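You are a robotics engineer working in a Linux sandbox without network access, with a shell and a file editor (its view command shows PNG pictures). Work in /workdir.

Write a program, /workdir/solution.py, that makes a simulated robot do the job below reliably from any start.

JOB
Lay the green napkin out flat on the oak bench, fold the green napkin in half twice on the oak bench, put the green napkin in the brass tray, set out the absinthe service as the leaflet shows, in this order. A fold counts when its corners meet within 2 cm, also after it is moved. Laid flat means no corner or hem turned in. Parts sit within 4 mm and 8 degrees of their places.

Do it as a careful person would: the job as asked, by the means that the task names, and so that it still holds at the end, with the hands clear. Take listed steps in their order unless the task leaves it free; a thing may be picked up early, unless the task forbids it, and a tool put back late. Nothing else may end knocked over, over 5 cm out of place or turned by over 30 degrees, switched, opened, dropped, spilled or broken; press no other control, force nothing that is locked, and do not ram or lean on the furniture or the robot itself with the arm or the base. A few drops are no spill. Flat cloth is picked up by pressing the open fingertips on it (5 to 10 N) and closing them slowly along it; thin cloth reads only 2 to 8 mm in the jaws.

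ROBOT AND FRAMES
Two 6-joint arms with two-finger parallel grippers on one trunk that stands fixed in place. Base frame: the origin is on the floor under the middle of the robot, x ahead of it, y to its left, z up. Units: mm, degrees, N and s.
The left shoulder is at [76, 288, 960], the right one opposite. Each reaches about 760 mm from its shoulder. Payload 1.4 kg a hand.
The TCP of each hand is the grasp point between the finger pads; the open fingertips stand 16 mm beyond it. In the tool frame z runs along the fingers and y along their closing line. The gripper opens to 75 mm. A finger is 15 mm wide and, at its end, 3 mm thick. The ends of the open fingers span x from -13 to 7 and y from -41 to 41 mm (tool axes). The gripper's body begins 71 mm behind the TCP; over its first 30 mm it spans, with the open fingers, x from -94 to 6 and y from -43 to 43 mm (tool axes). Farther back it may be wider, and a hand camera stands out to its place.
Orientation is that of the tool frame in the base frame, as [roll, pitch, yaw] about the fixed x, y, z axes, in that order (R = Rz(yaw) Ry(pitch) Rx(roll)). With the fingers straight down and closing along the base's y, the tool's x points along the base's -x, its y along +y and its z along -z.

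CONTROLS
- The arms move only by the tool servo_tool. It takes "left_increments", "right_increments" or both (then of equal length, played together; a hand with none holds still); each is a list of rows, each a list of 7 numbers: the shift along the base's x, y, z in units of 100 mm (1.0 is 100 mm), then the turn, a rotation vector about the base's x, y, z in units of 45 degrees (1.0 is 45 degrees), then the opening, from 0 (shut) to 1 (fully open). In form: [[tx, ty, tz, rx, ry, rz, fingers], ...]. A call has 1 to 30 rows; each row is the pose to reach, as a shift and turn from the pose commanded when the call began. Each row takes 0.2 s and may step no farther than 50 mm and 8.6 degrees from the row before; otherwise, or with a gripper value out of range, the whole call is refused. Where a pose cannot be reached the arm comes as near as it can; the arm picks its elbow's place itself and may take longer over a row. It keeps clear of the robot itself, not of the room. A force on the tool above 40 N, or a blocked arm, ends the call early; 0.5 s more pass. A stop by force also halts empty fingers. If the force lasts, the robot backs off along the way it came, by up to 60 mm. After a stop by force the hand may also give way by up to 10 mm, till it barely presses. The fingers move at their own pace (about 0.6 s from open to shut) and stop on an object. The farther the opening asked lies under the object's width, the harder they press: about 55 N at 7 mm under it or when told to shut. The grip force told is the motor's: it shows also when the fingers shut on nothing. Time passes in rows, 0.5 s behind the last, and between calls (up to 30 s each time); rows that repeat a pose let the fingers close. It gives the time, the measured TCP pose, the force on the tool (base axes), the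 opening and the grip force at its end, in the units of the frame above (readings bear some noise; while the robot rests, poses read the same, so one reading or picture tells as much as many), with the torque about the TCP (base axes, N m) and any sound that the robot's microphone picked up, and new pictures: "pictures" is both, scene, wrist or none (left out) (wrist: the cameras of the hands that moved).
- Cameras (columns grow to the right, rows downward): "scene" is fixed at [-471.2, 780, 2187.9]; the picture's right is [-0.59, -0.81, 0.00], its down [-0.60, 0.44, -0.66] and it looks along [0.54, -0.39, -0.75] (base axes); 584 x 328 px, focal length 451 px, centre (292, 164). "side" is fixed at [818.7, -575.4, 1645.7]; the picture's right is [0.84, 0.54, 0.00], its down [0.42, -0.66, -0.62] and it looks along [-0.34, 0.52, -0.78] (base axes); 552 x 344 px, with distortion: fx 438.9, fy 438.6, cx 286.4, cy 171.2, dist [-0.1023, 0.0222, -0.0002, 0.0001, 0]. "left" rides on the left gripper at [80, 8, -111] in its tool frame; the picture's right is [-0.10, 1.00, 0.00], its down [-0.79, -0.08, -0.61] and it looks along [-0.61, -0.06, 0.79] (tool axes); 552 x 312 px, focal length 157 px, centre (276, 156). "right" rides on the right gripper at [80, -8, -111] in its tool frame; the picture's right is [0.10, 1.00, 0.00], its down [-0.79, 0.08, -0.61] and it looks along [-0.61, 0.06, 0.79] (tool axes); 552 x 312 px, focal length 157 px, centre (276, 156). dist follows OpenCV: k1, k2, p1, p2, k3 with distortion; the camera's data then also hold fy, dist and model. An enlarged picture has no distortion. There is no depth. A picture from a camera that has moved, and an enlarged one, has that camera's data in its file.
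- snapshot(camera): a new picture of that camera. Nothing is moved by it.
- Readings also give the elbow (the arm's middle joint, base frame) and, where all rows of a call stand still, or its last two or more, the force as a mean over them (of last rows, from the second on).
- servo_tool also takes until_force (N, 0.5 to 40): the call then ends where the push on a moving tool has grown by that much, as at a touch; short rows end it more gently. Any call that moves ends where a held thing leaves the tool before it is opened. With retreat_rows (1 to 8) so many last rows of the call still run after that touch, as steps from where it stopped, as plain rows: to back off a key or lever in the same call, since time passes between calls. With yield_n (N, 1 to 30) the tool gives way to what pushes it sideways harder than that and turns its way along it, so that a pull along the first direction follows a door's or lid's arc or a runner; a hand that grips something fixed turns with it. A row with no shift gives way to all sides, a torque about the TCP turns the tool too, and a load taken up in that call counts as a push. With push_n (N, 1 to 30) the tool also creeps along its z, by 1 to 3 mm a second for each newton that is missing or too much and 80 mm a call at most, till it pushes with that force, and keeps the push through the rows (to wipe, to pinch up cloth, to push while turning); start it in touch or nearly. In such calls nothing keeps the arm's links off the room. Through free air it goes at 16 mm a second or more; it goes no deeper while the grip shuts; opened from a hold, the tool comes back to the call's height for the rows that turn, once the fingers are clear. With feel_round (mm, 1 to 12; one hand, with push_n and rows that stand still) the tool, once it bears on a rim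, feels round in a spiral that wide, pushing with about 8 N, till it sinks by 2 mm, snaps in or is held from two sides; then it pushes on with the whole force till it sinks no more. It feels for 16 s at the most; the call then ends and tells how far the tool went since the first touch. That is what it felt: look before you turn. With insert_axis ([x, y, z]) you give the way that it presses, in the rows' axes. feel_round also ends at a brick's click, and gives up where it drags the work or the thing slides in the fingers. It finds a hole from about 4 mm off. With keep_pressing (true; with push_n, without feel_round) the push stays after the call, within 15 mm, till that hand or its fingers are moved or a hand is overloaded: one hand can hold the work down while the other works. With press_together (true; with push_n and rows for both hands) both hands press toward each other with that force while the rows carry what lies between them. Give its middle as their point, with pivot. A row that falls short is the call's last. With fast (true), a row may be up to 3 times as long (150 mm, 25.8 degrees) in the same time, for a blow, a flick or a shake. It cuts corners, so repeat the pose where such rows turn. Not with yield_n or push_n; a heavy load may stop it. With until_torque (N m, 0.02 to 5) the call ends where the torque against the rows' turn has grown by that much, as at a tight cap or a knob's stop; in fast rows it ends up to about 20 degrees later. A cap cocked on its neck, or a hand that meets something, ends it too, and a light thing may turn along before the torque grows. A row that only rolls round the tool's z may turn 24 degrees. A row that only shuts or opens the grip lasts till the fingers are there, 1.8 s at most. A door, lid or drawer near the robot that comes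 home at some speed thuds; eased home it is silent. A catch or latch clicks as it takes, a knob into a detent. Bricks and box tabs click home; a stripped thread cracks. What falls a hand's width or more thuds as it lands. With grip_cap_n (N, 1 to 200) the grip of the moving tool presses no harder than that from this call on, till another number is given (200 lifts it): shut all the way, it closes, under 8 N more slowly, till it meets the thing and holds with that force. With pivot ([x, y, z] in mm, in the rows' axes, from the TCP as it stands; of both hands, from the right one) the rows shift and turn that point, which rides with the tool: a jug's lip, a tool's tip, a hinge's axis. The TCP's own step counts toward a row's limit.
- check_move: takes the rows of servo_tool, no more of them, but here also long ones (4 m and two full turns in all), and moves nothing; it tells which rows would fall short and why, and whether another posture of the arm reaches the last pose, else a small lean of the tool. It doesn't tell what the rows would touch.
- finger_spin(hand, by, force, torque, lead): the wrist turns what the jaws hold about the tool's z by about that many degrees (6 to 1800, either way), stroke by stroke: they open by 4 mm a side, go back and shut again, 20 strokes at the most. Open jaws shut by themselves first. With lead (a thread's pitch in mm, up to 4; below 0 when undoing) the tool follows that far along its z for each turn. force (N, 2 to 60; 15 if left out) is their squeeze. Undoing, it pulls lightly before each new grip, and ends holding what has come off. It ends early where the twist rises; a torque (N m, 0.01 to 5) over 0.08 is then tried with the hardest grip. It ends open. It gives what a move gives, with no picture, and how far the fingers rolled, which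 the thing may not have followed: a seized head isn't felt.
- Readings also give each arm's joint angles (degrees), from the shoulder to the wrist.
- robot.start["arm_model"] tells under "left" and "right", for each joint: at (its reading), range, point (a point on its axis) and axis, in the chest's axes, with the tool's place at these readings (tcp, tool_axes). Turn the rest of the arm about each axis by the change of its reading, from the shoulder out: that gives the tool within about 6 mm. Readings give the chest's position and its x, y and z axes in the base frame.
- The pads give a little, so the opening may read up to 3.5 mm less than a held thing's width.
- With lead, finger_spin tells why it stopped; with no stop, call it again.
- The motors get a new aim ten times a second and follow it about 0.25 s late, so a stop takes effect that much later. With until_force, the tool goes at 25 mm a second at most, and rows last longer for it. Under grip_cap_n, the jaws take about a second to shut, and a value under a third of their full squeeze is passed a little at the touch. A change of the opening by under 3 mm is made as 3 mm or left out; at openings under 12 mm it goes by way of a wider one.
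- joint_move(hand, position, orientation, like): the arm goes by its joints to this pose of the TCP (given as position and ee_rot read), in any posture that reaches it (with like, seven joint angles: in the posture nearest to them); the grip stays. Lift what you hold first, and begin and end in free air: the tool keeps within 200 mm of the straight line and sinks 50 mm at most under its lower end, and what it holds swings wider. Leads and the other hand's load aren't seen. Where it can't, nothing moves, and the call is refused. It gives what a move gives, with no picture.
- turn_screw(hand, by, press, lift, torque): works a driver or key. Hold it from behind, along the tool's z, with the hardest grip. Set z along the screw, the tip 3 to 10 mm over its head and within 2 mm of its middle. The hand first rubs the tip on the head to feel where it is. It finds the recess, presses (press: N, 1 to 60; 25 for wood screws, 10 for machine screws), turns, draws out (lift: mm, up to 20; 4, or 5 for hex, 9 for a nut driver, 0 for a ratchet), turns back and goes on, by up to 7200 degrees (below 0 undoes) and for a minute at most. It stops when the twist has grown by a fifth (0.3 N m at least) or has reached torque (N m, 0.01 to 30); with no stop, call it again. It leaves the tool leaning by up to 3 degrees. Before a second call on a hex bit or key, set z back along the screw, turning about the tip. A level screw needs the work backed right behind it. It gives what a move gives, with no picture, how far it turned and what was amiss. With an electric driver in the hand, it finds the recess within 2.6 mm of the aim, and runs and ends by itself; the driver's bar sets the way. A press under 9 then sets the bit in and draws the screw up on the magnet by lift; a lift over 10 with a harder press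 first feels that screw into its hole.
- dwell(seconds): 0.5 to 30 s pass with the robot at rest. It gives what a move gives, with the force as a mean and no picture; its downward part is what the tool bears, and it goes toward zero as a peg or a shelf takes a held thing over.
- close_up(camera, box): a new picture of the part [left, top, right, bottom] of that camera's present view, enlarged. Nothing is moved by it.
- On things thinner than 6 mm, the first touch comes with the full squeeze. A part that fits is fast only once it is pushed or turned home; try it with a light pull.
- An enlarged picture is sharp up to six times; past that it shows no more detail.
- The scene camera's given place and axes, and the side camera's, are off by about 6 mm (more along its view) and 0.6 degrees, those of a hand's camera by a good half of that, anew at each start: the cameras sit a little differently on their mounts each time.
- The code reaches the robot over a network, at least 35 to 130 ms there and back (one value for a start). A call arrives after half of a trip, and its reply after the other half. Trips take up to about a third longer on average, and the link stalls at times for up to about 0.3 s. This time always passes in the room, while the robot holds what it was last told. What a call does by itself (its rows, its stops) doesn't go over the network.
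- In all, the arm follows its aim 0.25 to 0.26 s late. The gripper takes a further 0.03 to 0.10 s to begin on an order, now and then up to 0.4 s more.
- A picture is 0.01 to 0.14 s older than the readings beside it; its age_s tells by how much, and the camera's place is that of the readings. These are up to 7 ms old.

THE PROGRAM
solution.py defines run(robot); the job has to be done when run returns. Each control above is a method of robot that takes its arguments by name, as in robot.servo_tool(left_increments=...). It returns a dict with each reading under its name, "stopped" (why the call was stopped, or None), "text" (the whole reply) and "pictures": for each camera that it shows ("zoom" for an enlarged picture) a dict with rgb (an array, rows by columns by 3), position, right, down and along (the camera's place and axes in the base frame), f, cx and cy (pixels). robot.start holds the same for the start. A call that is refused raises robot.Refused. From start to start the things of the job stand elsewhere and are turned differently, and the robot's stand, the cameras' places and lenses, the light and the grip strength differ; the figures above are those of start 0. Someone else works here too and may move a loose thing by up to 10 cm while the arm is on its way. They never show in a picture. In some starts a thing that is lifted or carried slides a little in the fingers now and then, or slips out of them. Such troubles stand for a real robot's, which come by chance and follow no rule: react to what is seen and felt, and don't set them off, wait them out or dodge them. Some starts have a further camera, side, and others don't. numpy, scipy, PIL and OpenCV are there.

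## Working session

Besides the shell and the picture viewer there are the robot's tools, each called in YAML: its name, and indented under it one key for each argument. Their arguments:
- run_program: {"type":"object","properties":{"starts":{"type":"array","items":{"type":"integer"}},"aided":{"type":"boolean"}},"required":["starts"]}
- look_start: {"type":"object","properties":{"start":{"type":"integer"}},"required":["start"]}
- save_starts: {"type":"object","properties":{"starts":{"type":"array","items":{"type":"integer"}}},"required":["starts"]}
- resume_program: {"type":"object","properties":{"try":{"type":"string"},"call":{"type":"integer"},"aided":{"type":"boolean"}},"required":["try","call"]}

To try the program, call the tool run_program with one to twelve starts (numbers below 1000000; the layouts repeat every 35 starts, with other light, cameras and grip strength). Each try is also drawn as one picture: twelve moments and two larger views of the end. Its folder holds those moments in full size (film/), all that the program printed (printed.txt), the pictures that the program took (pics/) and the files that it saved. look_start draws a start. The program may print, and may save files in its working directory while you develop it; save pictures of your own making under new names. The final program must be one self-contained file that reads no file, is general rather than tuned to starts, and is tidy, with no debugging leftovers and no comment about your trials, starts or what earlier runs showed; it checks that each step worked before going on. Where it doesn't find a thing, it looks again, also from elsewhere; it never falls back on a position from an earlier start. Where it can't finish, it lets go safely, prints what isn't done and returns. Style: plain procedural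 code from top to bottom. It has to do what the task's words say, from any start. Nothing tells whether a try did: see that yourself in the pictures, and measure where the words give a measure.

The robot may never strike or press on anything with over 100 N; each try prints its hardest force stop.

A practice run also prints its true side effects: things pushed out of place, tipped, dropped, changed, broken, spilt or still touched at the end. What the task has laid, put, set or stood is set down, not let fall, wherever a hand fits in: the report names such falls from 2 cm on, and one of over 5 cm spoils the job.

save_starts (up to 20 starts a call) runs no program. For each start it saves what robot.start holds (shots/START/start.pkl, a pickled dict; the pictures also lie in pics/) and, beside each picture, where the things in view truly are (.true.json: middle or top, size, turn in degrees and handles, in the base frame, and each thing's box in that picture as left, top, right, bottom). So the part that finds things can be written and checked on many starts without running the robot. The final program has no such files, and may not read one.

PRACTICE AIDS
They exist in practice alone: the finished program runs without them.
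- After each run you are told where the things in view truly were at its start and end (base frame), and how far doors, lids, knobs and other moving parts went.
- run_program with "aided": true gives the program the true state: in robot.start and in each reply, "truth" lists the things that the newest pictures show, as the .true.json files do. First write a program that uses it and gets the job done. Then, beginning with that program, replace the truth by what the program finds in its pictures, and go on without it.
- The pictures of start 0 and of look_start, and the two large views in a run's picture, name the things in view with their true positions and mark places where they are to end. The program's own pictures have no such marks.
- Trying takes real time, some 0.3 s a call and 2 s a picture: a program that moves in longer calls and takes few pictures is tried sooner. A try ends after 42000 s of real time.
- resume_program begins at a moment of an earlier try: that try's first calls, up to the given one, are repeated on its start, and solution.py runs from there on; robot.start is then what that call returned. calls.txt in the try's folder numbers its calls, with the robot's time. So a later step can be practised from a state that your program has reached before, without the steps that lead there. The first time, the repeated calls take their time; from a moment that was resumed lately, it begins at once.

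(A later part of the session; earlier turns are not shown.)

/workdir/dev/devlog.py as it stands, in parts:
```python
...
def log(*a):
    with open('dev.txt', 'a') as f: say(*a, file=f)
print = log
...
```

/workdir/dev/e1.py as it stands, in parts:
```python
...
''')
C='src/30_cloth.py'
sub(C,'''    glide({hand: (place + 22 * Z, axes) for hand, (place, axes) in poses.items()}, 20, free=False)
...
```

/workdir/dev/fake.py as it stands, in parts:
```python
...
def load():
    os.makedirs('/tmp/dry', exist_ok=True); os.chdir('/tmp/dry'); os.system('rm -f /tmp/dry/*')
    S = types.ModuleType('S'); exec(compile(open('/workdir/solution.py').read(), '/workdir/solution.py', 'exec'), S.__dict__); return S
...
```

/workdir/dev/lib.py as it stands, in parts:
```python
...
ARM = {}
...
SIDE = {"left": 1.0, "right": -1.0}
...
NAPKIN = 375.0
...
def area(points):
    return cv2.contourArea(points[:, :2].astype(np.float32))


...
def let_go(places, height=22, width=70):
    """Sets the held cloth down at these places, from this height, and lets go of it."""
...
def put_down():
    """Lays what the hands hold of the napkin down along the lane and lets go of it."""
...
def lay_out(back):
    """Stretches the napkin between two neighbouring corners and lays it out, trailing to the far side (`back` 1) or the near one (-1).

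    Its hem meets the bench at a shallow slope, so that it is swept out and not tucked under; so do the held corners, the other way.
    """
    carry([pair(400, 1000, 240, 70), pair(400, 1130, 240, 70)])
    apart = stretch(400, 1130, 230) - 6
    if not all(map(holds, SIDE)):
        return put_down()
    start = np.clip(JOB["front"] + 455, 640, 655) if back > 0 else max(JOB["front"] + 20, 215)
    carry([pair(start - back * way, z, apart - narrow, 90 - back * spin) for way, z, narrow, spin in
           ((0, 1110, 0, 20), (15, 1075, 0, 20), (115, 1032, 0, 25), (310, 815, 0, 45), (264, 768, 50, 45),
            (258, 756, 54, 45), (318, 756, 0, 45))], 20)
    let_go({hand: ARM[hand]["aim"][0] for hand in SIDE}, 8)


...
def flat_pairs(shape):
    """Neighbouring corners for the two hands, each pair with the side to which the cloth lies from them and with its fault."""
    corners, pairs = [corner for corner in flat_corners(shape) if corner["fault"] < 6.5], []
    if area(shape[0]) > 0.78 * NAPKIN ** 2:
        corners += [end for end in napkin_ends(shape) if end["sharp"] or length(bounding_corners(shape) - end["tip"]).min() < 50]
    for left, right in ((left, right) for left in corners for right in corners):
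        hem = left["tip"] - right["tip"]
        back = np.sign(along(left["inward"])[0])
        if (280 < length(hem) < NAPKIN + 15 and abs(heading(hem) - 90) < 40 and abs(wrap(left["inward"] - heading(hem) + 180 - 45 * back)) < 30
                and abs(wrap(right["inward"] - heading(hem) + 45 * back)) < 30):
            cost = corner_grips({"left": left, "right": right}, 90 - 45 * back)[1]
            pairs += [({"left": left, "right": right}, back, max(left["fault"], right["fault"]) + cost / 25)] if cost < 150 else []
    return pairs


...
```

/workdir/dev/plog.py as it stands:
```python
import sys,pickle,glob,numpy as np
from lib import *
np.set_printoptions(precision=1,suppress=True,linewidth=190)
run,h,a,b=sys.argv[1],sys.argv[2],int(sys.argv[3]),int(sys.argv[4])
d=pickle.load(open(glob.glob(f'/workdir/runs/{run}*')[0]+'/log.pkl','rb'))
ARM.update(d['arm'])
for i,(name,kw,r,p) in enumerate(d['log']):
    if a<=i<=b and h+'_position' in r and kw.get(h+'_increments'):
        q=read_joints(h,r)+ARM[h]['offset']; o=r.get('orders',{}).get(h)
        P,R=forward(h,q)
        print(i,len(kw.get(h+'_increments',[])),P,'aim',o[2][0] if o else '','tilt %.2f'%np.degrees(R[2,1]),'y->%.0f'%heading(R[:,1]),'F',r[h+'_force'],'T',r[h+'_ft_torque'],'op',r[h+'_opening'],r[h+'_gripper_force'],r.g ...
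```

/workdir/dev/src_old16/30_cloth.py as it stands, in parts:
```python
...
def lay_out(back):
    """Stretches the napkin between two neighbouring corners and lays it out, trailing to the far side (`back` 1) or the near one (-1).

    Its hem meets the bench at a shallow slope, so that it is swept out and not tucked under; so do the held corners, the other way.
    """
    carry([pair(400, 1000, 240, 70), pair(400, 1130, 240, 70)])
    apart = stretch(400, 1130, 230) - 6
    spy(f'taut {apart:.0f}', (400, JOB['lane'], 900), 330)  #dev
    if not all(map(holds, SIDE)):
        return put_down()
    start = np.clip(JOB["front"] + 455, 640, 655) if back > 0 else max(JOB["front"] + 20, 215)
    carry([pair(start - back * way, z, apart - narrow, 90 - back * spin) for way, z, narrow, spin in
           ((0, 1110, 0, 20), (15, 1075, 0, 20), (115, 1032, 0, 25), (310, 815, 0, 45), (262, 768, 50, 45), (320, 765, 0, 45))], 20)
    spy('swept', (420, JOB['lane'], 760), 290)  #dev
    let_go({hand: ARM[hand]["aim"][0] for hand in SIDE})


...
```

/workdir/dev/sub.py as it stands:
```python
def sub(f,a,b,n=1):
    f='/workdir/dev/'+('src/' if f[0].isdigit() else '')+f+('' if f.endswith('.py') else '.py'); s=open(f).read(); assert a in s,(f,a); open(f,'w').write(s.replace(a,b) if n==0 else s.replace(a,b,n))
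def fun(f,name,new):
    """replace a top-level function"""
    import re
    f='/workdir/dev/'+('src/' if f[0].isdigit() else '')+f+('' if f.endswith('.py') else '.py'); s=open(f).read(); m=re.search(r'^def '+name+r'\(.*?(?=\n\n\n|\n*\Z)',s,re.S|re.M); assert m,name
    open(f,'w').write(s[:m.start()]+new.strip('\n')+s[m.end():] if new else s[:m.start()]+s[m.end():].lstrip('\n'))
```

```bash
cd /workdir/dev; python3 - <<'E'
from sub import *
sub('30_cloth','''(310, 815, 0, 45), (264, 768, 50, 45),
            (258, 756, 54, 45), (318, 756, 0, 45))], 20)''','''(310, 815, 0, 45), (262, 768, 50, 45), (320, 765, 0, 45))], 20)''')
sub('30_cloth','''    let_go({hand: ARM[hand]["aim"][0] for hand in SIDE}, 8)''','''    if not all(map(holds, SIDE)):
        return put_down()
    let_go({hand: ARM[hand]["aim"][0] for hand in SIDE})''')
sub('30_cloth','''    if area(shape[0]) > 0.78 * NAPKIN ** 2:
        corners +=''','''    if area(shape[0]) > 0.62 * NAPKIN ** 2:
        corners +=''')
E
grep -n "let_go" src/*.py; sed -n 1,22p /workdir/runs/126_*472/dev.txt | cut -c1-220; cat src/50_parts.py
```

```text
src/30_cloth.py:196:def let_go(places, height=22, width=70):
src/30_cloth.py:325:    let_go({hand: ARM[hand]["aim"][0] for hand in SIDE})
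src/30_cloth.py:356:    let_go({hand: ARM[hand]["aim"][0]})
stock glas [ 5.2 11.1 -1.7] t86/86 [0.51, 0.19] cara [10.2 11.2  0.1] t0/0 [0.53, 0.29, 0.2] mini [11.5  6.4 -1.5] t0/0 [0.69, 0.29] bowl [ 8.6  6.8 -7.8] t0/0 [0.79, 0.42, 0.27] cube [13.8 11.6  1.1] t0/0 [0.54, 0.29] s
== mark cal call 49 t=99.1 real 253
examine glass [ 4.1 11.3 -1. ] t86/86 0.55
== park glass 128 [ 387. -289.  742.] 0 right lean 25 body->153 cam->-83 q=[ 55.  50.  88.  38. 115. -46.] right lean 70 body->-150 cam->-150 q=[-18. -23. 154. -13.  46. -21.]
   seen [1.4 2.  0. ] 0.41
shut #64 t=143.8 right p=[381.7 -17.4 769.7] miss=[ 0.2  0.4 -1.2] r=0.1 F=[-0.8, 1.8, 2.9] open=54.7 gf=32.5
!! call 66 stopped in row 7 (right hand): the held thing left the tool; the commanded pose is now the measured one []
open #67 t=150.2 right p=[381.9 -21.6 950.1] miss=[-0.2  0.2 -0.1] r=0.1 F=[-0.3, 0.4, -0.3] open=30.2 gf=0.0
   renewed right [-0.02  1.44 -1.39  0.99  0.02  0.17]
examine glass [   5.6 -131.1    0.7] t90/86 0.07
stock glas [ 1.7 14.5 -3.4] t82/86 [0.42, 0.38] cara [-226.2  145.9  -18.1] t0/0 [0.59, 0.5, 0.4] mini [11.6  6.3 -0.8] t0/0 [0.63, 0.34, 0.22] bowl [ 8.3  8.  -4.5] t0/0 [0.82, 0.44, 0.28] cube [15.3 12.5 -1.1] t0/0 [0.
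examine glass [-1.2 11.8  0.1] t85/86 0.56
== park glass 107 [ 384. -219.  769.] 90 right lean 35 body->-87 cam->-87 q=[ 49.  51.  84.  19.  66. -39.] right lean 30 body->-90 cam->-90 q=[ 17.  23. 117.  30.  62. -70.]
   seen [0. 1. 0.] 0.37
shut #99 t=222.9 right p=[369.6 114.3 767.8] miss=[-0.  -1.4 -1.5] r=0.6 F=[-0.1, 0.0, 0.8] open=55.4 gf=32.8
   held [-0.1  2.2  0. ] 0.29 [ 7.2 12.4 -2.4] t91/91
open #110 t=243.2 right p=[ 386.5 -155.8  775.2] miss=[ 0.  -0.2  0. ] r=0.0 F=[-1.0, -0.5, 1.5] open=64.4 gf=0.0
examine glass [ 8.3 11.2 -2.7] t86/87 0.46
examine carafe [-215.9  193.1  -32.4] t93/0 0.30
stock glas [ 7.3 11.4 -1.7] t92/87 [0.36, 0.32, 0.2] cara [-223.8  176.2  -10.2] t0/0 [0.65, 0.48, 0.42] mini [11.6  6.3 -0.8] t0/0 [0.63, 0.32, 0.18] bowl [ 8.1  7.5 -4.5] t0/0 [0.84, 0.39] cube [15.5 12.8 -0.2] t11/0 [
examine carafe [-228.7  155.3  -20.6] t90/0 0.26
examine carafe [ 9.4 11.3  0.3] t0/0 0.65


# ---------------------------------------------------------------- planning the moves of parts

# How wide each part is in the jaws, how hard it is gripped and what it weighs.
GRIPS = {"glass": (57, 35, 1.0), "carafe": (26, 35, 1.0), "miniature": (16, 35, 0.5), "bowl": (56, 25, 0.4), "cube": (16, 9, 0),
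         "stopper": (27, 35, 0.2), "stirrer": (12, 35, 0.1)}
PAD = np.array([-3.0, 0, 8])
FINGER = np.array([(x, y, z) for z, back, thick in ((16, -7, 3), (8, -14, 5), (0, -20, 7), (-10, -29, 10), (-20, -37, 14), (-32, -47, 18), (-45, -58, 23), (-58, -70, 27))
                   for x in np.linspace(back, 6, 2 - back // 9) for y in (0, thick / 2, thick)])
HEEL = np.array([(-92, y, z) for y in (-15, 0, 15) for z in (-73, -95)])


def gape(name):
    """How wide the fingers open to take a part: less inside the bowl, more for one that lies."""
    pose = JOB["things"][name]
    spare = 10 if name == "cube" and pose[0][2] > PLANK_TOP + 40 else 26 if 45 < tilt_of(pose) < 135 else 16
    return min(FULL_OPENING, GRIPS[name][0] + spare)


def room_for_hand(pose, opening, apart):
    """How far the right hand is from the bench and from all things but the named ones."""
    place, axes = pose
    fingers = place + np.concatenate([(FINGER + min(opening, FULL_OPENING) / 2 * Y) * (1, side, 1) for side in (-1, 1)] + [HEEL]) @ axes.T
    body = balls("right", place, axes)[np.r_[HAND_BALLS[:, 2] < -70, [True] * 7]]
    return min([room_for(fingers, apart)] + [(-depth_in(PARTS[name], (body[:, :3] - foot) @ turned) - body[:, 3]).min()
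                                             for name, (foot, turned) in JOB["things"].items() if name not in apart])


def ways_to_hold(name, pose, lean, opening, top):
    """The tool's poses from which it can hold a part at this lean to its axis, coming straight down from this height, with their costs."""
    found = []
    for yaw in range(0, 360, 90 if name == "cube" else 10 if 45 < tilt_of(pose) < 135 else 15):
        axes = pose[1] @ pointing(yaw, lean)
        place = hold_of(name, pose) - axes @ PAD
        place[0] += np.clip(215 - place[0], 0, max(0, (opening - GRIPS[name][0]) / 2 - 5)) * (abs(axes[0, 1]) > 0.9)
        if axes[2, 2] < -0.3 and abs(axes[2, 1]) < 0.45:
            cost = 150 * abs(axes[2, 1]) + 20 * (1 + axes[2, 2]) + max(strain("right", over(place, z), axes, True, [], 55) for z in (place[2], top))
            if cost < 200:
                room = min(room_for_hand((place + up * Z, axes), opening, [name]) for up in (4, 20, 45, 80))
                sight = np.linspace(place, place + 35 * Z + axes @ ARM["right"]["mount"][0], 20)
                cost += 80 * sum(length(place - where) < 15 and length(turn_of(axes @ turned.T)) < 8 for where, turned in JOB["blocked"])
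                found.append((cost + max(0, 9 - room) ** 2 + 3 * np.clip(8 - room_for(sight, [name]), 0, 20), (place, axes)))
    return found


def over(place, z):
    """The place at this height over another; beside the trunk, a little farther out."""
    return at_height(place, z) + max(0, 222 - place[0]) * ramp(z - place[2], 20, 60) * X


def refusal(pose, opening):
    """What it costs that the right hand comes down this near the trunk, where only the robot can tell what it allows."""
    if min(pose[0][0], within(pose, -150 * Z)[0][0]) > 285:
        return 0
    order = ARM["right"]["order"]
    stops = [pose[0] + (60, 0, 90), over(pose[0], pose[0][2] + 60), pose[0] + 3 * X, pose[0] - 5 * X]
    stops = [joints("right", stop, pose[1]) - ARM["right"]["offset"] for stop in stops]
    (place, axes), (places, all_axes) = forward("right", order), forward("right", [(order + stops[0]) / 2, *stops])
    rows = np.c_[(places - place) / 100, turn_of(all_axes @ axes.T) / 45, np.full(5, opening / FULL_OPENING)]
    short = JOB["robot"].check_move(right_increments=rows.tolist())["text"].partition("fall short:")[2].partition("(")[0]
    return np.inf if "3" in short or "4" in short else 50 * ("5" in short)


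def way_across(name, start, end, rise):
    """The lowest good way, as poses of the tool, on which a part is carried between two holds, and its cost."""
    held = (skin(name, JOB["things"][name]) - start[0]) @ start[1]
    ways = []
    for up in range(0, 141, 20):
        height = max(start[0][2] + 45, end[0][2] + rise) + up
        stops = [(over(start[0], height), start[1]), (over(end[0], height), end[1])]
        poses = [stops[0], *line(*stops, 20)]
        room = min(min(room_for(place + held @ axes.T, [name]), room_for_hand((place, axes), GRIPS[name][0], [name])) for place, axes in poses)
        ways.append((stops, max(strain("right", *pose, True, [], 55) for pose in poses) + max(0, 15 - room) ** 2 + up / 20))
        if room > 15:
            break
    return min(ways, key=lambda way: way[1])


def plan_move(name, goal, rise):
    """The cost of the best move of a part to this pose, its hold and its way. The part comes down by `rise` at least."""
    pose, width = JOB["things"][name], GRIPS[name][0]
    pairs, plans = [], [(np.inf, None, None)]
    for lean in range(-170, 181, 10) if tilt_of(pose) + tilt_of(goal) > 45 else range(-30, 41, 10):
        starts = ways_to_hold(name, pose, lean, gape(name), HIGH)
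        ends = ways_to_hold(name, goal, lean, width + 8, max(HIGH, hold_of(name, goal)[2] + rise)) if starts else []
        for start_cost, start in starts if ends else []:
            costs = [cost + length(turn_of(end[1] @ start[1].T)) / 20 for cost, end in ends]
            pairs.append((start_cost + min(costs) + abs(lean - 15) / 10, start, ends[np.argmin(costs)][1]))
    for cost, start, end in sorted(pairs, key=lambda pair: pair[0]):
        limit = min(400, *(plan[0] for plan in plans)) - 8
        if len(plans) > 14 or cost > limit:
            break
        cost += refusal(start, gape(name)) + refusal(end, gape(name))
        if cost < limit:
            way, way_cost = way_across(name, start, end, rise)
            plans.append((cost + way_cost, start, way))
    return min(plans, key=lambda plan: plan[0])


def free_places(name):
    """A few places on the board, apart from each other, with the most room round them for this part."""
    foot, axes = JOB["things"]["board"]
    places = foot + level_grid((-75, -130), (105, 135), 10, PARTS["board"]["box"][2]).reshape(-1, 3) @ axes.T
    room = np.min([-depth_in(PARTS[other], (places + up * Z - where) @ turned) for other, (where, turned) in JOB["things"].items()
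                   if other not in (name, "board") for up in (5, 20)], axis=0)
    worth, found = np.minimum(room, extent(name)[0] + 30) - abs(places[:, 0] - 370) / 20, []
    for _ in range(4):
        found.append(places[worth.argmax()])
        worth[length(places - found[-1]) < 70] = -np.inf
    return [place for place in found if room[length(places - place).argmin()] > extent(name)[0] + 6]


def squared(name, pose):
    """The same pose, told with the part's y level, and for the cube with its topmost face as its top. A slight tilt is left out."""
    middle, axes = within(pose, extent(name)[1] / 2 * Z)
    if name == "cube":
        axes = max(axes @ Rotation.create_group("O").as_matrix(), key=lambda axes: axes[2, 2])
    if tilt_of((middle, axes)) < (7 if name != "stirrer" else 0.5):
        axes = turn(heading(axes[:, 0]) * Z)
        return (middle - 8 * Z if name == "cube" else hold_of(name, pose) - PARTS[name]["hold"] * Z), axes
    if name != "cube":
        axes = turn(heading(axes[:, 2]) * Z) @ turn(tilt_of(pose) * Y)
    return middle - extent(name)[1] / 2 * axes[:, 2], axes


def plan_parking(name):
    """A goal on the board, with the cost, hold and way of the move: upright, or else lying crosswise, as it can best be stood up."""
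    places, tilt = free_places(name), tilt_of(JOB["things"][name])
    best = None, np.inf, None, None
    for axes in [STILL] + [turn(bearing * Z) @ turn(np.interp(tilt, (120, 170), (90, 112)) * Y) for bearing in (90, -90) if tilt > 45]:
        points = skin(name, (0 * Z, axes))
        for goal in ((place - at_height(points.mean(0), points[:, 2].min()), axes) for place in places):
            if best[1] > 35 + tilt_of(goal) and room_for(skin(name, goal), [name, "board"]) > 4:
                cost, hold, way = plan_move(name, goal, 40)
                best = min(best, (goal, cost + tilt_of(goal), hold, way), key=lambda plan: plan[1])
    return best


# ---------------------------------------------------------------- handling the parts

def grips(name):
    return -6 < ARM["right"]["opening"] - GRIPS[name][0] < 4.5 and JOB["reply"]["right_gripper_force"] > 3


def convey(name, *stops, **options):
    """Takes the held part through these poses of the tool. Tells whether it is still in the hand."""
    for stop in stops:
        for _ in range(3):
            if not grips(name) or not move("right", stop, **options)["stopped"]:
                break
    return grips(name)


def open_and_rise():
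    """Opens the fingers a little and goes straight up."""
    set_fingers("right", min(ARM["right"]["opening"] + 9, FULL_OPENING), grip_cap_n=200)
    show('right', 'open')  #dev
    raise_by(["right"], 22, 8, push=0 * Z, free=False)
    move("right", over(ARM["right"]["aim"][0], max(HIGH, ARM["right"]["aim"][0][2] + 1)))


def pick_up(name, hold):
    """Takes a part at this hold, if it is still seen there from just over it. Tells whether it is in the hand."""
    (place, axes), pose, (width, force, weight) = hold, JOB["things"][name], GRIPS[name]
    top = skin(name, pose)[:, 2].max() + 32
    travel({"right": (over(place, max(HIGH, top)), axes)}, gape(name))
    move("right", over(place, top))
    settle("right", 2)
    view = look("right", box_round(skin(name, pose), 8))
    found, score = fit_part(name, pose, [view], [X, Y], [], 3) if seen(view, skin(name, pose)).mean() > 0.5 else (pose, 1)
    log('   seen', (found[0] - pose[0]).round(1), round(score, 2)); sketch([view], {name: found})  #dev
    if score < 0.22 or length(found[0] - pose[0]) > 9:
        return False
    note(name, found)
    place = place + found[0] - pose[0]
    move("right", over(place, top - 8), place + 20 * Z, place, step=10, free=False)
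    if length(tool("right")[0] - place) > 6:
        JOB["blocked"].append(hold)
        return False
    set_fingers("right", width + 4, rest=1)
    set_fingers("right", 0, grip_cap_n=force, rest=5)
    show('right', 'shut')  #dev
    place, axes = tool("right")
    JOB["held"] = (found[0] - place) @ axes - (hold_of(name, found) - place) @ axes[:, 1] * Y, axes.T @ found[1]
    return convey(name, (over(place, place[2] + 35), axes), step=10, push=weight * Z, free=False)


def held_pose():
    """Where the part in the hand is."""
    place, axes = tool("right")
    return place + axes @ JOB["held"][0], axes @ JOB["held"][1]


def presenting(name, goal, up):
    """The tool's pose at which the held part is so far over this pose, turned no more than need be."""
    axes = ARM["right"]["aim"][1]
    axes = turn(np.degrees(np.cross(axes @ JOB["held"][1][:, 2], goal[1][:, 2]))) @ axes
    if name == "cube":
        axes = turn(wrap(heading(goal[1][:, 0]) - heading(axes @ JOB["held"][1][:, 0]), 90) * Z) @ axes
    return goal[0] + up * Z - axes @ JOB["held"][0], axes


def see_held(name, goal, up):
    """Comes down to so far over the goal, and looks on the way, against two backgrounds, how the part lies in the fingers."""
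    views = []
    for height in (up + 20, up):
        if not convey(name, presenting(name, goal, height), step=20):
            return False
        views.append(look("right", box_round(skin(name, held_pose()), 8)))
    views[0].update(place=views[1]["place"], axes=views[1]["axes"], tool=views[1]["tool"])
    place, axes = tool("right")
    closing = axes[:, 1]
    shifts = [np.cross(Z, closing)] if name == "cube" else [Z, np.cross(Z, closing) / 2, closing / 3]
    if name == "stirrer":
        pose, score = fit_part(name, held_pose(), views, shifts, [np.cross(closing, Z)], 2, 0.3, 0.03)
        angles = np.arange(-12, 12, 0.15)
        feet, turned = changed(name, pose, np.outer(angles, np.r_[0 * Z, closing]))
        best = np.argmax(edge_scorer("tip", pose, views, 0.3)(feet, turned) - 0.02 * np.log1p(angles ** 2))
        pose = feet[best], turned[best]
    else:
        fits = [fit_part(name, changed(name, held_pose(), np.r_[0 * Z, swung * closing]), views, shifts, [closing] * (name != "cube"), 2.5, 0.3, 0.02)
                for swung in ([0] if name == "cube" else [0, -11, 11])]
        pose, score = max(fits, key=lambda fit: fit[1] + 0.05 * (fit is fits[0]))
    log('   held', ((pose[0] - place) @ axes - JOB['held'][0]).round(1), round(score, 2), off(name, pose)); sketch(views[1:], {name: pose})  #dev
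    JOB["held"] = (pose[0] - place) @ axes, axes.T @ pose[1]
    return True


def see_base(name):
    """Looks past the held part at what it is to go on, and notes its pose. Tells whether it is still there."""
    base = SEATS[name][0]
    pose, seat = JOB["things"][base], seat_of(name)[0]
    points = skin(base, pose)
    in_front = {name: held_pose(), **{part: JOB["things"][part] for part in JOB["seated"] if base == "plank"}}
    view = behind(look("right", box_round(points[length(points - seat) < 85], 6)), in_front)
    found, score = fit_part(base, pose, [view], [X, Y], [Z] * (base == "plank"), 2.5, 0.3, 0.01)
    log('   base', (within(found, SEATS[name][1])[0] - seat).round(1), round(score, 2), off(base, found)); sketch([view], {base: found})  #dev
    if score > 0.25:
        note(base, found)
    return score > 0.25


def hover(name, goal, up):
    """Brings the foot of the held part right over this pose, from above. Returns the pose that it aimed at for that."""
    aim = goal
    for margin in (0.8, 0.8, 0.8, 0.9, 1.0, 1.2, 1.5, np.inf):
        move("right", presenting(name, aim, up + 14), presenting(name, aim, up), step=8)
        miss = (held_pose()[0] - goal[0]) * [1, 1, 0]
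        log('   hover', miss.round(1), round(tilt_of(held_pose()), 1))  #dev
        if length(miss) < margin + 0.5 * (SEATS[name][0] != "plank"):
            return aim
        aim = aim[0] - np.clip(0.3 * miss, -0.6, 0.6), aim[1]
        move("right", presenting(name, aim, up + 8))
        settle("right", 1.0, 2)


def release(name):
    """Lets go of the part that stands on something."""
    note(name, held_pose())
    move("right", tool("right"), push=0 * Z, free=False)
    open_and_rise()


def set_part_down(name, goal):
    """Sets the held part down on a level place. Tells whether it got there."""
    if see_held(name, goal, 20) and convey(name, presenting(name, goal, 8), presenting(name, goal, -2), step=5, free=False):
        release(name)
        return True
    return False


def press_home(name, goal):
    """Lowers the held part into its seat, and pushes it on if it may be sticking part of the way in. Returns its miss."""
    sink = SEATS[name][2]
    aim = hover(name, goal, sink + 5 if sink else 3)
    peek(name, 'hover')  #dev
    if sink:
        convey(name, presenting(name, aim, -2.5), step=3, free=False)
    *aside, height = held_pose()[0] - goal[0]
    if height < sink - 1 if name == "stopper" else 2.5 < height < sink - 2.5 and length(aside) < 3.5:
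        for force in (8, 16, 27, 3):
            convey(name, presenting(name, goal, held_pose()[0][2] - goal[0][2]), push=-force * Z, free=False, rest=5)
        log('   press', round(height, 1), (held_pose()[0] - goal[0]).round(1))  #dev
    return held_pose()[0] - goal[0]


def insert(name):
    """Sets the held part into its seat. If it keeps catching on the rim, it is aimed a little to each side in turn."""
    sink = SEATS[name][2]
    for aside in [0 * Z, 0 * Z, *1.7 * along(np.array([0, 120, 240, 60, 180, 300]))]:
        if not (see_held(name, seat_of(name), sink + 16) and see_base(name)):
            return False
        miss = press_home(name, (seat_of(name)[0] + aside, seat_of(name)[1]))
        log('   down', miss.round(1), JOB['reply']['right_force']); peek(name, 'down')  #dev
        if not grips(name):
            return False
        if miss[2] < (max(2.5, sink / 3) if sink else 7) and length(miss[:2]) < 4 + sink / 6:
            release(name)
            return True
        convey(name, tool("right"), push=GRIPS[name][2] * Z, free=False)
        convey(name, tool("right")[0] + 15 * Z, free=False)
    return False


def is_seated(name):
    """Looks at a part and what it stands on, and tells whether it is at its seat."""
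    seat = seat_of(name)
    points = skin(name, seat) if name != "cube" else skin("bowl", JOB["things"]["bowl"])
    views = close_views(box_round(points, 18), [name, SEATS[name][0]])
    if name == "cube":
        note("bowl", refit("bowl", JOB["things"]["bowl"], views, 2, 0.4, False)[0])
        seat = seat_of(name)
    pose, score = fit_part(name, seat, views, STILL, STILL[2:] if name == "cube" else STILL[:2], 3, 0.4, 0.005)
    miss = hold_of(name, pose) - hold_of(name, seat)
    skew = length(turn_of(pose[1] @ seat[1].T)) * (name != "stirrer")
    log('seated?', name, miss.round(1), round(skew, 1), round(score, 2)); sketch(views, {name: pose}); peek(name, 'end', False)  #dev
    least, aside, above = {"stopper": (0.35, 5, 8), "stirrer": (0.25, 7.2, 5), "cube": (0.25, 3.1, 5)}.get(name, (0.25, 5, 5))
    return score > least and skew < 6 and length(miss[:2]) < aside and abs(miss[2]) < above


def park(name):
    """Takes a part to a free place on the board, upright if it can be. Tells whether there was a way to try."""
    goal, cost, hold, way = plan_parking(name)
    log('== park', name, round(min(cost, 999)), *([goal[0].round(), round(tilt_of(goal)), desc('right', *hold), desc('right', *way[1])] if hold else []))  #dev
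    if cost < 300 and not (pick_up(name, hold) and convey(name, *way, step=28) and set_part_down(name, goal)):
        open_and_rise()
    return cost < 300


def take_to_seat(name):
    """Takes a part to its seat, or back if it won't go in, or first to a place from where it can. Tells whether it went in."""
    start = JOB["things"][name]
    cost, hold, way = plan_move(name, seat_of(name), SEATS[name][2] + 36)
    log('== plan', name, round(min(cost, 999)), *([desc('right', *hold), desc('right', *way[1]), round(way[1][0][2])] if hold else []))  #dev
    if cost > 300 or name != "stirrer" and start[0][2] < PLANK_TOP + 40 and (cost > 150 or tilt_of(start) > 30):
        if not park(name):
            raise Unfinished(f"there is no way to take the {name}")
        return False
    if pick_up(name, hold) and convey(name, *way, step=28) and insert(name):
        return True
    if not (convey(name, *way[::-1], step=28) and set_part_down(name, start)):
        open_and_rise()
    return False


def set_out(name):
    """Puts a part at its seat."""
    for attempt in range(7):
        if attempt or not JOB["seated"]:
            locate("plank")
        locate(name)
        foot, axes = squared(name, JOB["things"][name])
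        near = length(foot - seat_of(name)[0]) < 12
        note(name, (at_height(foot, seat_of(name)[0][2]) if near and name == "cube" else foot, axes))
        if near and is_seated(name) or take_to_seat(name) and is_seated(name):
            JOB["seated"].append(name)
            note(name, seat_of(name))
            return
    raise Unfinished(f"the {name} did not go into its seat")


def in_the_way(name, margin=0):
    """Tells whether a part lies beside the board, where the napkin is to be spread, or the cube so near the plank that it would be hemmed in."""
    points, (foot, axes) = skin(name, JOB["things"][name]), JOB["things"]["board"]
    plank = (points - JOB["things"]["plank"][0]) @ JOB["things"]["plank"][1]
    return ((points - foot) @ axes)[:, 0].min() < margin - 140 or name == "cube" and depth_in(PARTS["plank"], plank).max() > -30 - margin


def clear_bench():
    """Puts the parts that are in the way on free places of the board."""
    for name in SEATS:
        for _ in range(4):
            if name in JOB["things"] and name not in ("glass", "carafe") and not in_the_way(name, 10):
                break
            locate(name)
            note(name, squared(name, JOB["things"][name]))
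            if not (in_the_way(name) and park(name)):
                break
```

```bash
cd /workdir/dev; for s in 467; do echo "#### $s"; grep "== pass\|^free\|^stroked\|^untucked\|flat?\|!!\|^taut\|sides\|== mark" /workdir/runs/125_*$s/dev.txt | cut -c1-150; done; grep -B4 -A2 "!!" /workdir/runs/125_*466/dev.txt | cut -c1-200; python3 t_roll2.py 126; grep -h "Not done\|Unfinished" /workdir/runs/1*/printed.txt | cut -c1-100 | sed 's/.*Not done/Not done/' | sort | uniq -c
```

```text
#### 467
== mark cal call 49 t=99.3 real 248
== mark parked call 94 t=208.5 real 337
   flat? 0.16 [[434.0, 42.0], [550.0, 24.0], [599.0, 233.0], [475.0, 244.0]] [ 0. -6. 47.  1.] [206. 117. 215. 125.] [120, 119, 116, 121]
== pass 60 heap 1 0
== mark dragged call 112 t=258.6 real 398
taut 377 #185 [[376, 41, 786], [349, -97, 1034], [400, 207, 924], [391, 342, 912]] 0.18 1076.0
== mark triangle call 190 t=438.2 real 872
taut 296 #214 [[421, 270, 1100], [384, -49, 1091], [410, -59, 816], [411, 297, 817]] 0.13 1136.0
free #225 [[327, 257, 740], [286, -106, 736], [589, -71, 736], [577, 297, 736]] 0.76 772.0
   sides [253. 365. 305. 368.] diag [420. 497.] h [4. 0. 0. 0.]
== mark free call 225 t=523.9 real 1118
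   flat? 0.757 [[254.0, 265.0], [297.0, -101.0], [638.0, -66.0], [583.0, 302.0]] [50.  2. 40.  2.] [331. 369. 343. 371.] [41, 49, 22, 34]
stroked #255 [[319, 272, 736], [260, -88, 736], [617, -76, 736], [625, 296, 736]] 0.91 752.0
   sides [307. 365. 357. 372.] diag [458. 530.] h [0. 0. 0. 0.]
   flat? 0.904 [[263.0, 298.0], [270.0, -84.0], [626.0, -67.0], [631.0, 301.0]] [39.  2.  2.  2.] [368. 383. 356. 367.] [31, 14, 7, 11]
stroked #286 [[303, 278, 736], [261, -80, 737], [632, -83, 736], [604, 290, 736]] 0.91 751.0
   sides [301. 360. 371. 374.] diag [488. 505.] h [0. 1. 0. 0.]
   flat? 0.903 [[270.0, -77.0], [641.0, -76.0], [612.0, 295.0], [280.0, 285.0]] [2. 2. 2. 2.] [362. 371. 372. 332.] [4, 3, 6, 11]
stroked #316 [[311, 284, 736], [257, -81, 736], [631, -84, 736], [625, 290, 736]] 0.96 751.0
   sides [314. 369. 374. 374.] diag [488. 523.] h [0. 0. 0. 0.]
   flat? 0.94 [[288.0, 292.0], [267.0, -78.0], [641.0, -75.0], [632.0, 296.0]] [2. 2. 2. 2.] [343. 371. 374. 370.] [7, 4, 3, 2]
stroked #345 [[301, 281, 736], [257, -81, 736], [627, -85, 736], [610, 289, 736]] 0.92 752.0
   sides [309. 365. 370. 374.] diag [490. 511.] h [0. 0. 0. 0.]
   flat? 0.92 [[267.0, -78.0], [637.0, -77.0], [618.0, 293.0], [279.0, 288.0]] [2. 2. 2. 2.] [366. 370. 371. 339.] [4, 3, 3, 9]
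== pass 90 pair -1.0 5.173441196644303
taut 279 #383 [[356, 289, 824], [377, -73, 820], [377, -34, 1088], [394, 262, 1081]] 0.17 1134.0
free #394 [[273, 296, 736], [266, -66, 736], [540, -105, 736], [609, 257, 738]] 0.83 764.0
   sides [338. 362. 277. 369.] diag [482. 471.] h [0. 0. 0. 2.]
== mark free call 394 t=958.9 real 1663
   flat? 0.826 [[213.0, -52.0], [565.0, -112.0], [617.0, 264.0], [267.0, 304.0]] [57. 13.  2.  2.] [361. 357. 380. 352.] [65, 9, 0, 40]
stroked #424 [[280, 295, 736], [223, -71, 736], [566, -92, 736], [616, 277, 737]] 0.96 750.0
   sides [336. 370. 344. 372.] diag [481. 525.] h [0. 0. 0. 1.]
   flat? 0.957 [[234.0, -66.0], [591.0, -87.0], [623.0, 283.0], [273.0, 304.0]] [2. 2. 2. 2.] [372. 357. 371. 351.] [4, 4, 0, 0]
stroked #453 [[272, 287, 736], [241, -78, 736], [584, -94, 736], [612, 279, 737]] 0.94 750.0
   sides [340. 366. 343. 374.] diag [492. 515.] h [0. 0. 0. 1.]
   flat? 0.944 [[250.0, -74.0], [609.0, -86.0], [620.0, 284.0], [266.0, 294.0]] [2. 2. 2. 2.] [368. 360. 371. 354.] [4, 7, 0, 0]
stroked #485 [[275, 286, 736], [250, -78, 736], [593, -91, 736], [611, 281, 737]] 0.93 750.0
   sides [336. 365. 343. 372.] diag [493. 509.] h [0. 0. 0. 1.]
   flat? 0.931 [[259.0, -75.0], [618.0, -83.0], [619.0, 286.0], [268.0, 292.0]] [2. 2. 2. 2.] [367. 359. 369. 351.] [3, 7, 2, 0]
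stroked #518 [[283, 289, 736], [244, -76, 736], [588, -89, 736], [623, 284, 737]] 0.95 750.0
   sides [340. 367. 344. 375.] diag [486. 523.] h [0. 0. 0. 1.]
   flat? 0.954 [[255.0, -72.0], [612.0, -82.0], [631.0, 289.0], [275.0, 297.0]] [2. 2. 2. 2.] [369. 357. 371. 355.] [2, 3, 2, 0]
stroked #548 [[283, 288, 736], [260, -75, 736], [602, -90, 736], [621, 283, 737]] 0.93 750.0
   sides [338. 364. 342. 373.] diag [495. 508.] h [0. 0. 0. 1.]
   flat? 0.928 [[269.0, -71.0], [628.0, -81.0], [629.0, 288.0], [277.0, 293.0]] [2. 2. 2. 2.] [364. 359. 369. 352.] [3, 7, 3, 0]
== pass 40 pair 1.0 2.7028391735295223
taut 282 #587 [[407, 273, 1091], [385, -20, 1086], [402, -96, 813], [428, 270, 786]] 0.12 1126.0
free #598 [[271, 309, 736], [235, -59, 736], [544, -120, 736], [606, 246, 736]] 0.89 763.0
   sides [341. 370. 315. 371.] diag [508. 480.] h [0. 0. 0. 0.]
== mark free call 598 t=1476.6 real 2257
   flat? 0.888 [[201.0, -56.0], [552.0, -113.0], [612.0, 252.0], [263.0, 316.0]] [48.  2.  2.  2.] [376. 356. 370. 355.] [15, 1, 0, 35]
stroked #628 [[273, 294, 736], [214, -74, 736], [589, -103, 736], [614, 272, 737]] 0.98 751.0
   sides [342. 373. 376. 376.] diag [507. 529.] h [0. 0. 0. 1.]
   flat? 0.977 [[226.0, -70.0], [596.0, -93.0], [622.0, 277.0], [266.0, 297.0]] [2. 2. 2. 2.] [370. 370. 370. 357.] [0, 1, 0, 4]
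stroked #658 [[270, 293, 736], [229, -69, 736], [603, -96, 736], [606, 279, 737]] 0.95 751.0
   sides [336. 364. 375. 375.] diag [512. 513.] h [0. 0. 0. 1.]
   flat? 0.95 [[239.0, -68.0], [612.0, -88.0], [614.0, 284.0], [263.0, 297.0]] [2. 2. 2. 2.] [365. 373. 372. 352.] [3, 3, 2, 6]
stroked #690 [[279, 299, 736], [229, -69, 736], [603, -95, 736], [621, 280, 737]] 0.98 751.0
   sides [343. 371. 375. 375.] diag [510. 525.] h [0. 0. 0. 1.]
   flat? 0.97 [[241.0, -66.0], [611.0, -86.0], [628.0, 285.0], [272.0, 303.0]] [2. 2. 2. 2.] [370. 371. 371. 357.] [1, 1, 2, 3]
stroked #719 [[274, 297, 736], [231, -69, 736], [606, -94, 736], [615, 282, 737]] 0.97 750.0
   sides [341. 369. 376. 376.] diag [513. 520.] h [0. 0. 0. 1.]
   flat? 0.967 [[241.0, -68.0], [615.0, -85.0], [622.0, 287.0], [267.0, 301.0]] [2. 2. 2. 2.] [370. 375. 372. 356.] [2, 2, 1, 4]
stroked #750 [[271, 299, 736], [232, -70, 736], [605, -90, 736], [613, 283, 737]] 0.97 750.0
   sides [342. 371. 374. 373.] diag [513. 519.] h [0. 0. 0. 1.]
   flat? 0.965 [[242.0, -68.0], [614.0, -82.0], [621.0, 288.0], [264.0, 303.0]] [2. 2. 2. 2.] [371. 372. 370. 357.] [2, 2, 1, 4]
stroked #782 [[278, 301, 736], [233, -68, 736], [605, -92, 736], [621, 283, 737]] 0.97 750.0
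   sides [343. 372. 373. 375.] diag [511. 523.] h [0. 0. 0. 1.]
   flat? 0.969 [[244.0, -65.0], [615.0, -82.0], [628.0, 288.0], [272.0, 305.0]] [2. 2. 2. 2.] [371. 371. 370. 357.] [1, 3, 2, 2]
stroked #811 [[277, 299, 736], [234, -67, 736], [609, -93, 736], [618, 283, 737]] 0.97 750.0
   sides [341. 369. 376. 376.] diag [514. 520.] h [0. 0. 0. 1.]
   flat? 0.969 [[244.0, -65.0], [618.0, -85.0], [625.0, 289.0], [271.0, 304.0]] [2. 2. 2. 2.] [370. 375. 374. 354.] [3, 2, 2, 3]
examine bowl [-5.5 -0.7  0.5] t1/0 0.81
== park bowl 5 [ 376. -301.  743.] 0 right lean 10 body->120 cam->120 q=[ 39.  14. 142.  26. 100.  99.] right lean 10 body->135 cam->135 q=[ -1.  13. 113.  47.  97.  43.]
   seen [ 0.6 -0.4  0. ] 0.6
open #97 t=200.6 right p=[ 251.2 -129.1  776.4] miss=[13.2  8.4  5.5] r=3.4 F=[-0.9, 2.2, 6.7] open=74.9 gf=0.0
!! call 98 stopped in row 4 (right hand): the force on the tool passed its limit at 40 N (the readings are from after the stop); the commanded pose is now the measured one []
   renewed right [ 0.14 -0.8  -1.3   0.84 -0.05  0.38]
examine bowl [-5.8 -1.7  1.2] t27/27 0.74
468  s61,2 t56,2| s34,1 t27,0| t8,6| pair 3 bot 6
469  s78,-9 t73,-12| s41,0 t32,-3| t2,-4| pair 5 bot 0
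470  s75,2 t69,2| s39,-0 t33,-0| t5,1| pair 4 bot 0
471  s70,3 t70,5| s46,-3 t45,-1| t8,-2| pair 16 bot 4
472  s72,1 t66,-2| s43,-0 t33,-3| t1,-3| pair 5 bot 1
473  s75,0 t70,5| s40,-3 t35,-0| t6,-0| pair 8 bot 3
474  s64,-5 t59,-3| s41,-2 t35,-0| t2,0| pair 7 bot 0
485  s50,3 t40,4| s39,6 t28,5| t10,-0| pair 6 bot 2
489  s71,-1 t65,-2| s43,-3 t36,-3| t1,-2| pair 2 bot 1
1 true 8 tan [ 4.21 -0.44 -1.21] rad [0.98 0.8  5.43] sd [1.53 1.12] mean [-6.58  1.6 ] [-29.61   0.28]
1 aim 8 tan [ 3.68 -0.72 -4.77] rad [0.98 0.88 4.99] sd [2.6  1.82] mean [-6.4   1.82] [-29.61   0.28]
2 true 8 tan [ 6.67 -2.57 19.54] rad [1.27 0.5  7.69] sd [2.01 1.26] mean [-6.45  1.82] [-28.17   0.38]
2 aim 8 tan [ 9.19 -2.74 34.83] rad [ 3.05  0.48 21.47] sd [0.86 1.08] mean [-6.9  -0.16] [-28.17   0.38]
seen-true 0 [5.99 0.06] [1.32 2.31]
seen-true 1 [7.23 0.19] [2.02 1.73]
      1 Not done: spreading, folding and putting away the napkin (the napkin's corners do not meet).
```

```bash
cd /workdir/dev; sed -n 1,24p /workdir/runs/125_*466/dev.txt | cut -c1-200; python3 plog.py 125_start466 right 92 99 | cut -c1-220; ls /workdir/runs/125_*466/ | grep "^k" | tr '\n' ' '; cat kk.py
```

```text
stock glas [-4.  -3.2 -0.1] t86/87 [0.47, 0.44, 0.15] cara [-5.3 -2.9  0.4] t0/0 [0.47, 0.28, 0.23] mini [-6.6 -3.9 -2.8] t0/0 [0.66, 0.29] bowl [-6.5 -1.1 -8.2] t0/0 [0.84, 0.36] cube [-6.8 -3.1  0.1
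== mark cal call 49 t=95.4 real 250
examine glass [-3.9 -2.6 -2.5] t86/87 0.54
== park glass 64 [ 312. -194.  743.] 0 right lean 19 body->119 cam->-95 q=[ 49.  58.  73.  56. 107. -36.] right lean 70 body->-120 cam->-120 q=[ -8.  -4. 168. -31.  30. -40.]
   seen [-0.8  1.   0. ] 0.39
shut #66 t=141.7 right p=[380.7 -38.3 768.3] miss=[-0.8  0.1 -0.6] r=0.2 F=[1.0, 0.6, 1.9] open=56.3 gf=36.8
   held [-0.  0. -0.] 0.0 [-2.7 -0.8 -1.7] t0/1
open #77 t=161.3 right p=[ 310.6 -201.1  814.7] miss=[ 1.2 -0.3  0.4] r=0.4 F=[0.3, 0.3, 0.5] open=65.3 gf=0.1
examine glass [-5.3 -2.7 -0.7] t0/0 0.65
examine carafe [-5.8 -3.3 -0.2] t1/0 0.66
examine bowl [-5.5 -0.7  0.5] t1/0 0.81
== park bowl 5 [ 376. -301.  743.] 0 right lean 10 body->120 cam->120 q=[ 39.  14. 142.  26. 100.  99.] right lean 10 body->135 cam->135 q=[ -1.  13. 113.  47.  97.  43.]
   seen [ 0.6 -0.4  0. ] 0.6
open #97 t=200.6 right p=[ 251.2 -129.1  776.4] miss=[13.2  8.4  5.5] r=3.4 F=[-0.9, 2.2, 6.7] open=74.9 gf=0.0
!! call 98 stopped in row 4 (right hand): the force on the tool passed its limit at 40 N (the readings are from after the stop); the commanded pose is now the measured one []
   renewed right [ 0.14 -0.8  -1.3   0.84 -0.05  0.38]
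examine bowl [-5.8 -1.7  1.2] t27/27 0.74
== park bowl 27 [ 376. -301.  743.] 0 right lean 17 body->101 cam->-103 q=[ 55.  34. 118.  40. 102. -21.] right lean 10 body->-180 cam->180 q=[ -0.  12. 110.  48.  90.  -0.]
   seen [0. 1. 0.] 0.52
shut #119 t=227.6 right p=[ 243.6 -128.1  769.6] miss=[-0.4 -2.1 -0.3] r=0.4 F=[-1.1, 1.2, 1.2] open=54.7 gf=22.1
   held [-0.2  0.1  0. ] 0.53 [-6.2 -3.6 -0.8] t0/1
open #130 t=248.7 right p=[ 369.9 -300.5  768. ] miss=[ 0.5  0.9 -0.3] r=0.3 F=[0.0, -0.8, 1.6] open=63.7 gf=0.0
examine cube [-7.6 -4.7 -0.3] t1/0 0.67
   tray [398. 323. 757.] 72.5 0.52
93 23 [ 238.  -138.3  915.8] aim [ 237.4 -137.1  915. ] tilt 0.09 y->30 F [-0.5, -0.5, 0.0] T [0.06, 0.02, 0.01] op 72.0 0.1 
94 9 [ 237.8 -135.7  802.6] aim [ 237.4 -137.1  800.5] tilt 0.53 y->30 F [0.5, -0.3, 1.0] T [-0.01, -0.01, 0.05] op 72.0 0.1 
96 9 [ 252.7 -128.6  778. ] aim [ 238.  -137.5  770.9] tilt 3.68 y->30 F [-1.0, 1.8, 8.6] T [-0.36, -0.54, 0.04] op 72.0 0.2 
97 4 [ 253.5 -128.2  777.7] aim [ 238.  -137.5  770.9] tilt 3.90 y->30 F [-0.9, 2.2, 6.7] T [-0.26, -0.42, 0.04] op 74.9 0.0 
98 8 [ 242.6 -134.6  782.9] aim [ 238.  -137.5  792.9] tilt 1.22 y->30 F [-0.5, 0.3, 0.5] T [-0.03, 0.02, 0.0] op 74.9 0.1 stopped in row 4 (right hand): the force on the tool passed its limit at 40 N (the readings are f
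99 9 [ 242.1 -135.9  914.6] aim [ 241.1 -134.9  915. ] tilt 1.32 y->31 F [-0.8, -0.6, -1.0] T [0.01, -0.03, -0.01] op 74.9 0.0 
k000.jpg k001.jpg k002.jpg k003.jpg k004.jpg k005.jpg k006.jpg k007.jpg k008.jpg k009.jpg k010.jpg k011.jpg k012.jpg k013.jpg k014.jpg k015.jpg k016.jpg import sys
from common import *
cols=int(sys.argv[1]); w=int(sys.argv[2]); fs=[]
for a in sys.argv[3:]:
    run,_,sl=a.partition('@'); d=glob.glob(f'/workdir/runs/{run}*')[0]
    for s in sl.split(','):
        if s[0] in 'sv': fs+=[f'{d}/{s[0]}{int(s[1:]):04d}.png']
        elif ':' in s: fs+=eval("sorted(glob.glob(d+'/k*.jpg'))["+s+"]")
        else: fs+=[f'{d}/k{int(s):03d}.jpg']
ims=[cv2.imread(f)[...,::-1] for f in fs]
h=int(w*.57)
def fit(i):
    k=min(w/i.shape[1],h/i.shape[0]); j=cv2.resize(i,None,fx=k,fy=k,interpolation=cv2.INTER_AREA)[:h,:w]; o=np.zeros((h,w,3),np.uint8); o[:j.shape[0],:j.shape[1]]=j; return o
os.system('rm -f /workdir/view/z.png')
save('z',tile([fit(i) for i in ims],cols))
```

```bash
cd /workdir/dev; python3 kk.py 2 700 125_start466@0,6,7,8; python3 - <<'E'
import pickle,numpy as np
L=pickle.load(open('/workdir/runs/125_start466/log.pkl','rb'))
print(L.keys())
for k in (94,95,96,97):
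    e=L['log'][k]; print(k+1,e[0],e[2].get('text','')[:330])
E
```

```text
dict_keys(['log', 'views', 'arm', 'states'])
95 servo_tool t: 196.8
left_position: [329.3, 330.8, 1009.7]
left_ee_rot: [-178.5, 13.7, 179.8]
left_force: [-0.8, -0.7, -0.3]
left_mean force: [-1.29, -0.81, -1.24]
left_ft_torque: [0.0, -0.03, 0.0]
left_opening: 74.9
left_gripper_force: 0.0
left_joint angles: [-7.4, -2.8, 0.0, 99.7, 69.6, 86.8, -7.4]
left_elbow: [66.9, 301.1, 1223.9]
right_
96 close_up 3.15 times; it has an f, cx and cy of its own
97 servo_tool t: 199.3
left_position: [329.2, 330.9, 1009.7]
left_ee_rot: [-178.5, 13.7, 179.8]
left_force: [-1.7, -0.6, -0.9]
left_mean force: [-1.23, -0.44, -1.18]
left_ft_torque: [-0.01, -0.06, -0.03]
left_opening: 74.9
left_gripper_force: 0.1
left_joint angles: [-7.4, -2.8, 0.0, 99.7, 69.7, 86.8, -7.4]
left_elbow: [66.9, 301.1, 1223.9]
ri
98 servo_tool t: 200.6
left_position: [329.2, 330.9, 1009.7]
left_ee_rot: [-178.5, 13.7, 179.8]
left_force: [-1.0, 0.1, -0.4]
left_mean force: [-1.18, -0.51, -1.12]
left_ft_torque: [0.04, -0.03, -0.02]
left_opening: 74.9
left_gripper_force: 0.1
left_joint angles: [-7.4, -2.8, 0.0, 99.7, 69.7, 86.8, -7.4]
left_elbow: [66.9, 301.1, 1223.9]
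righ
```

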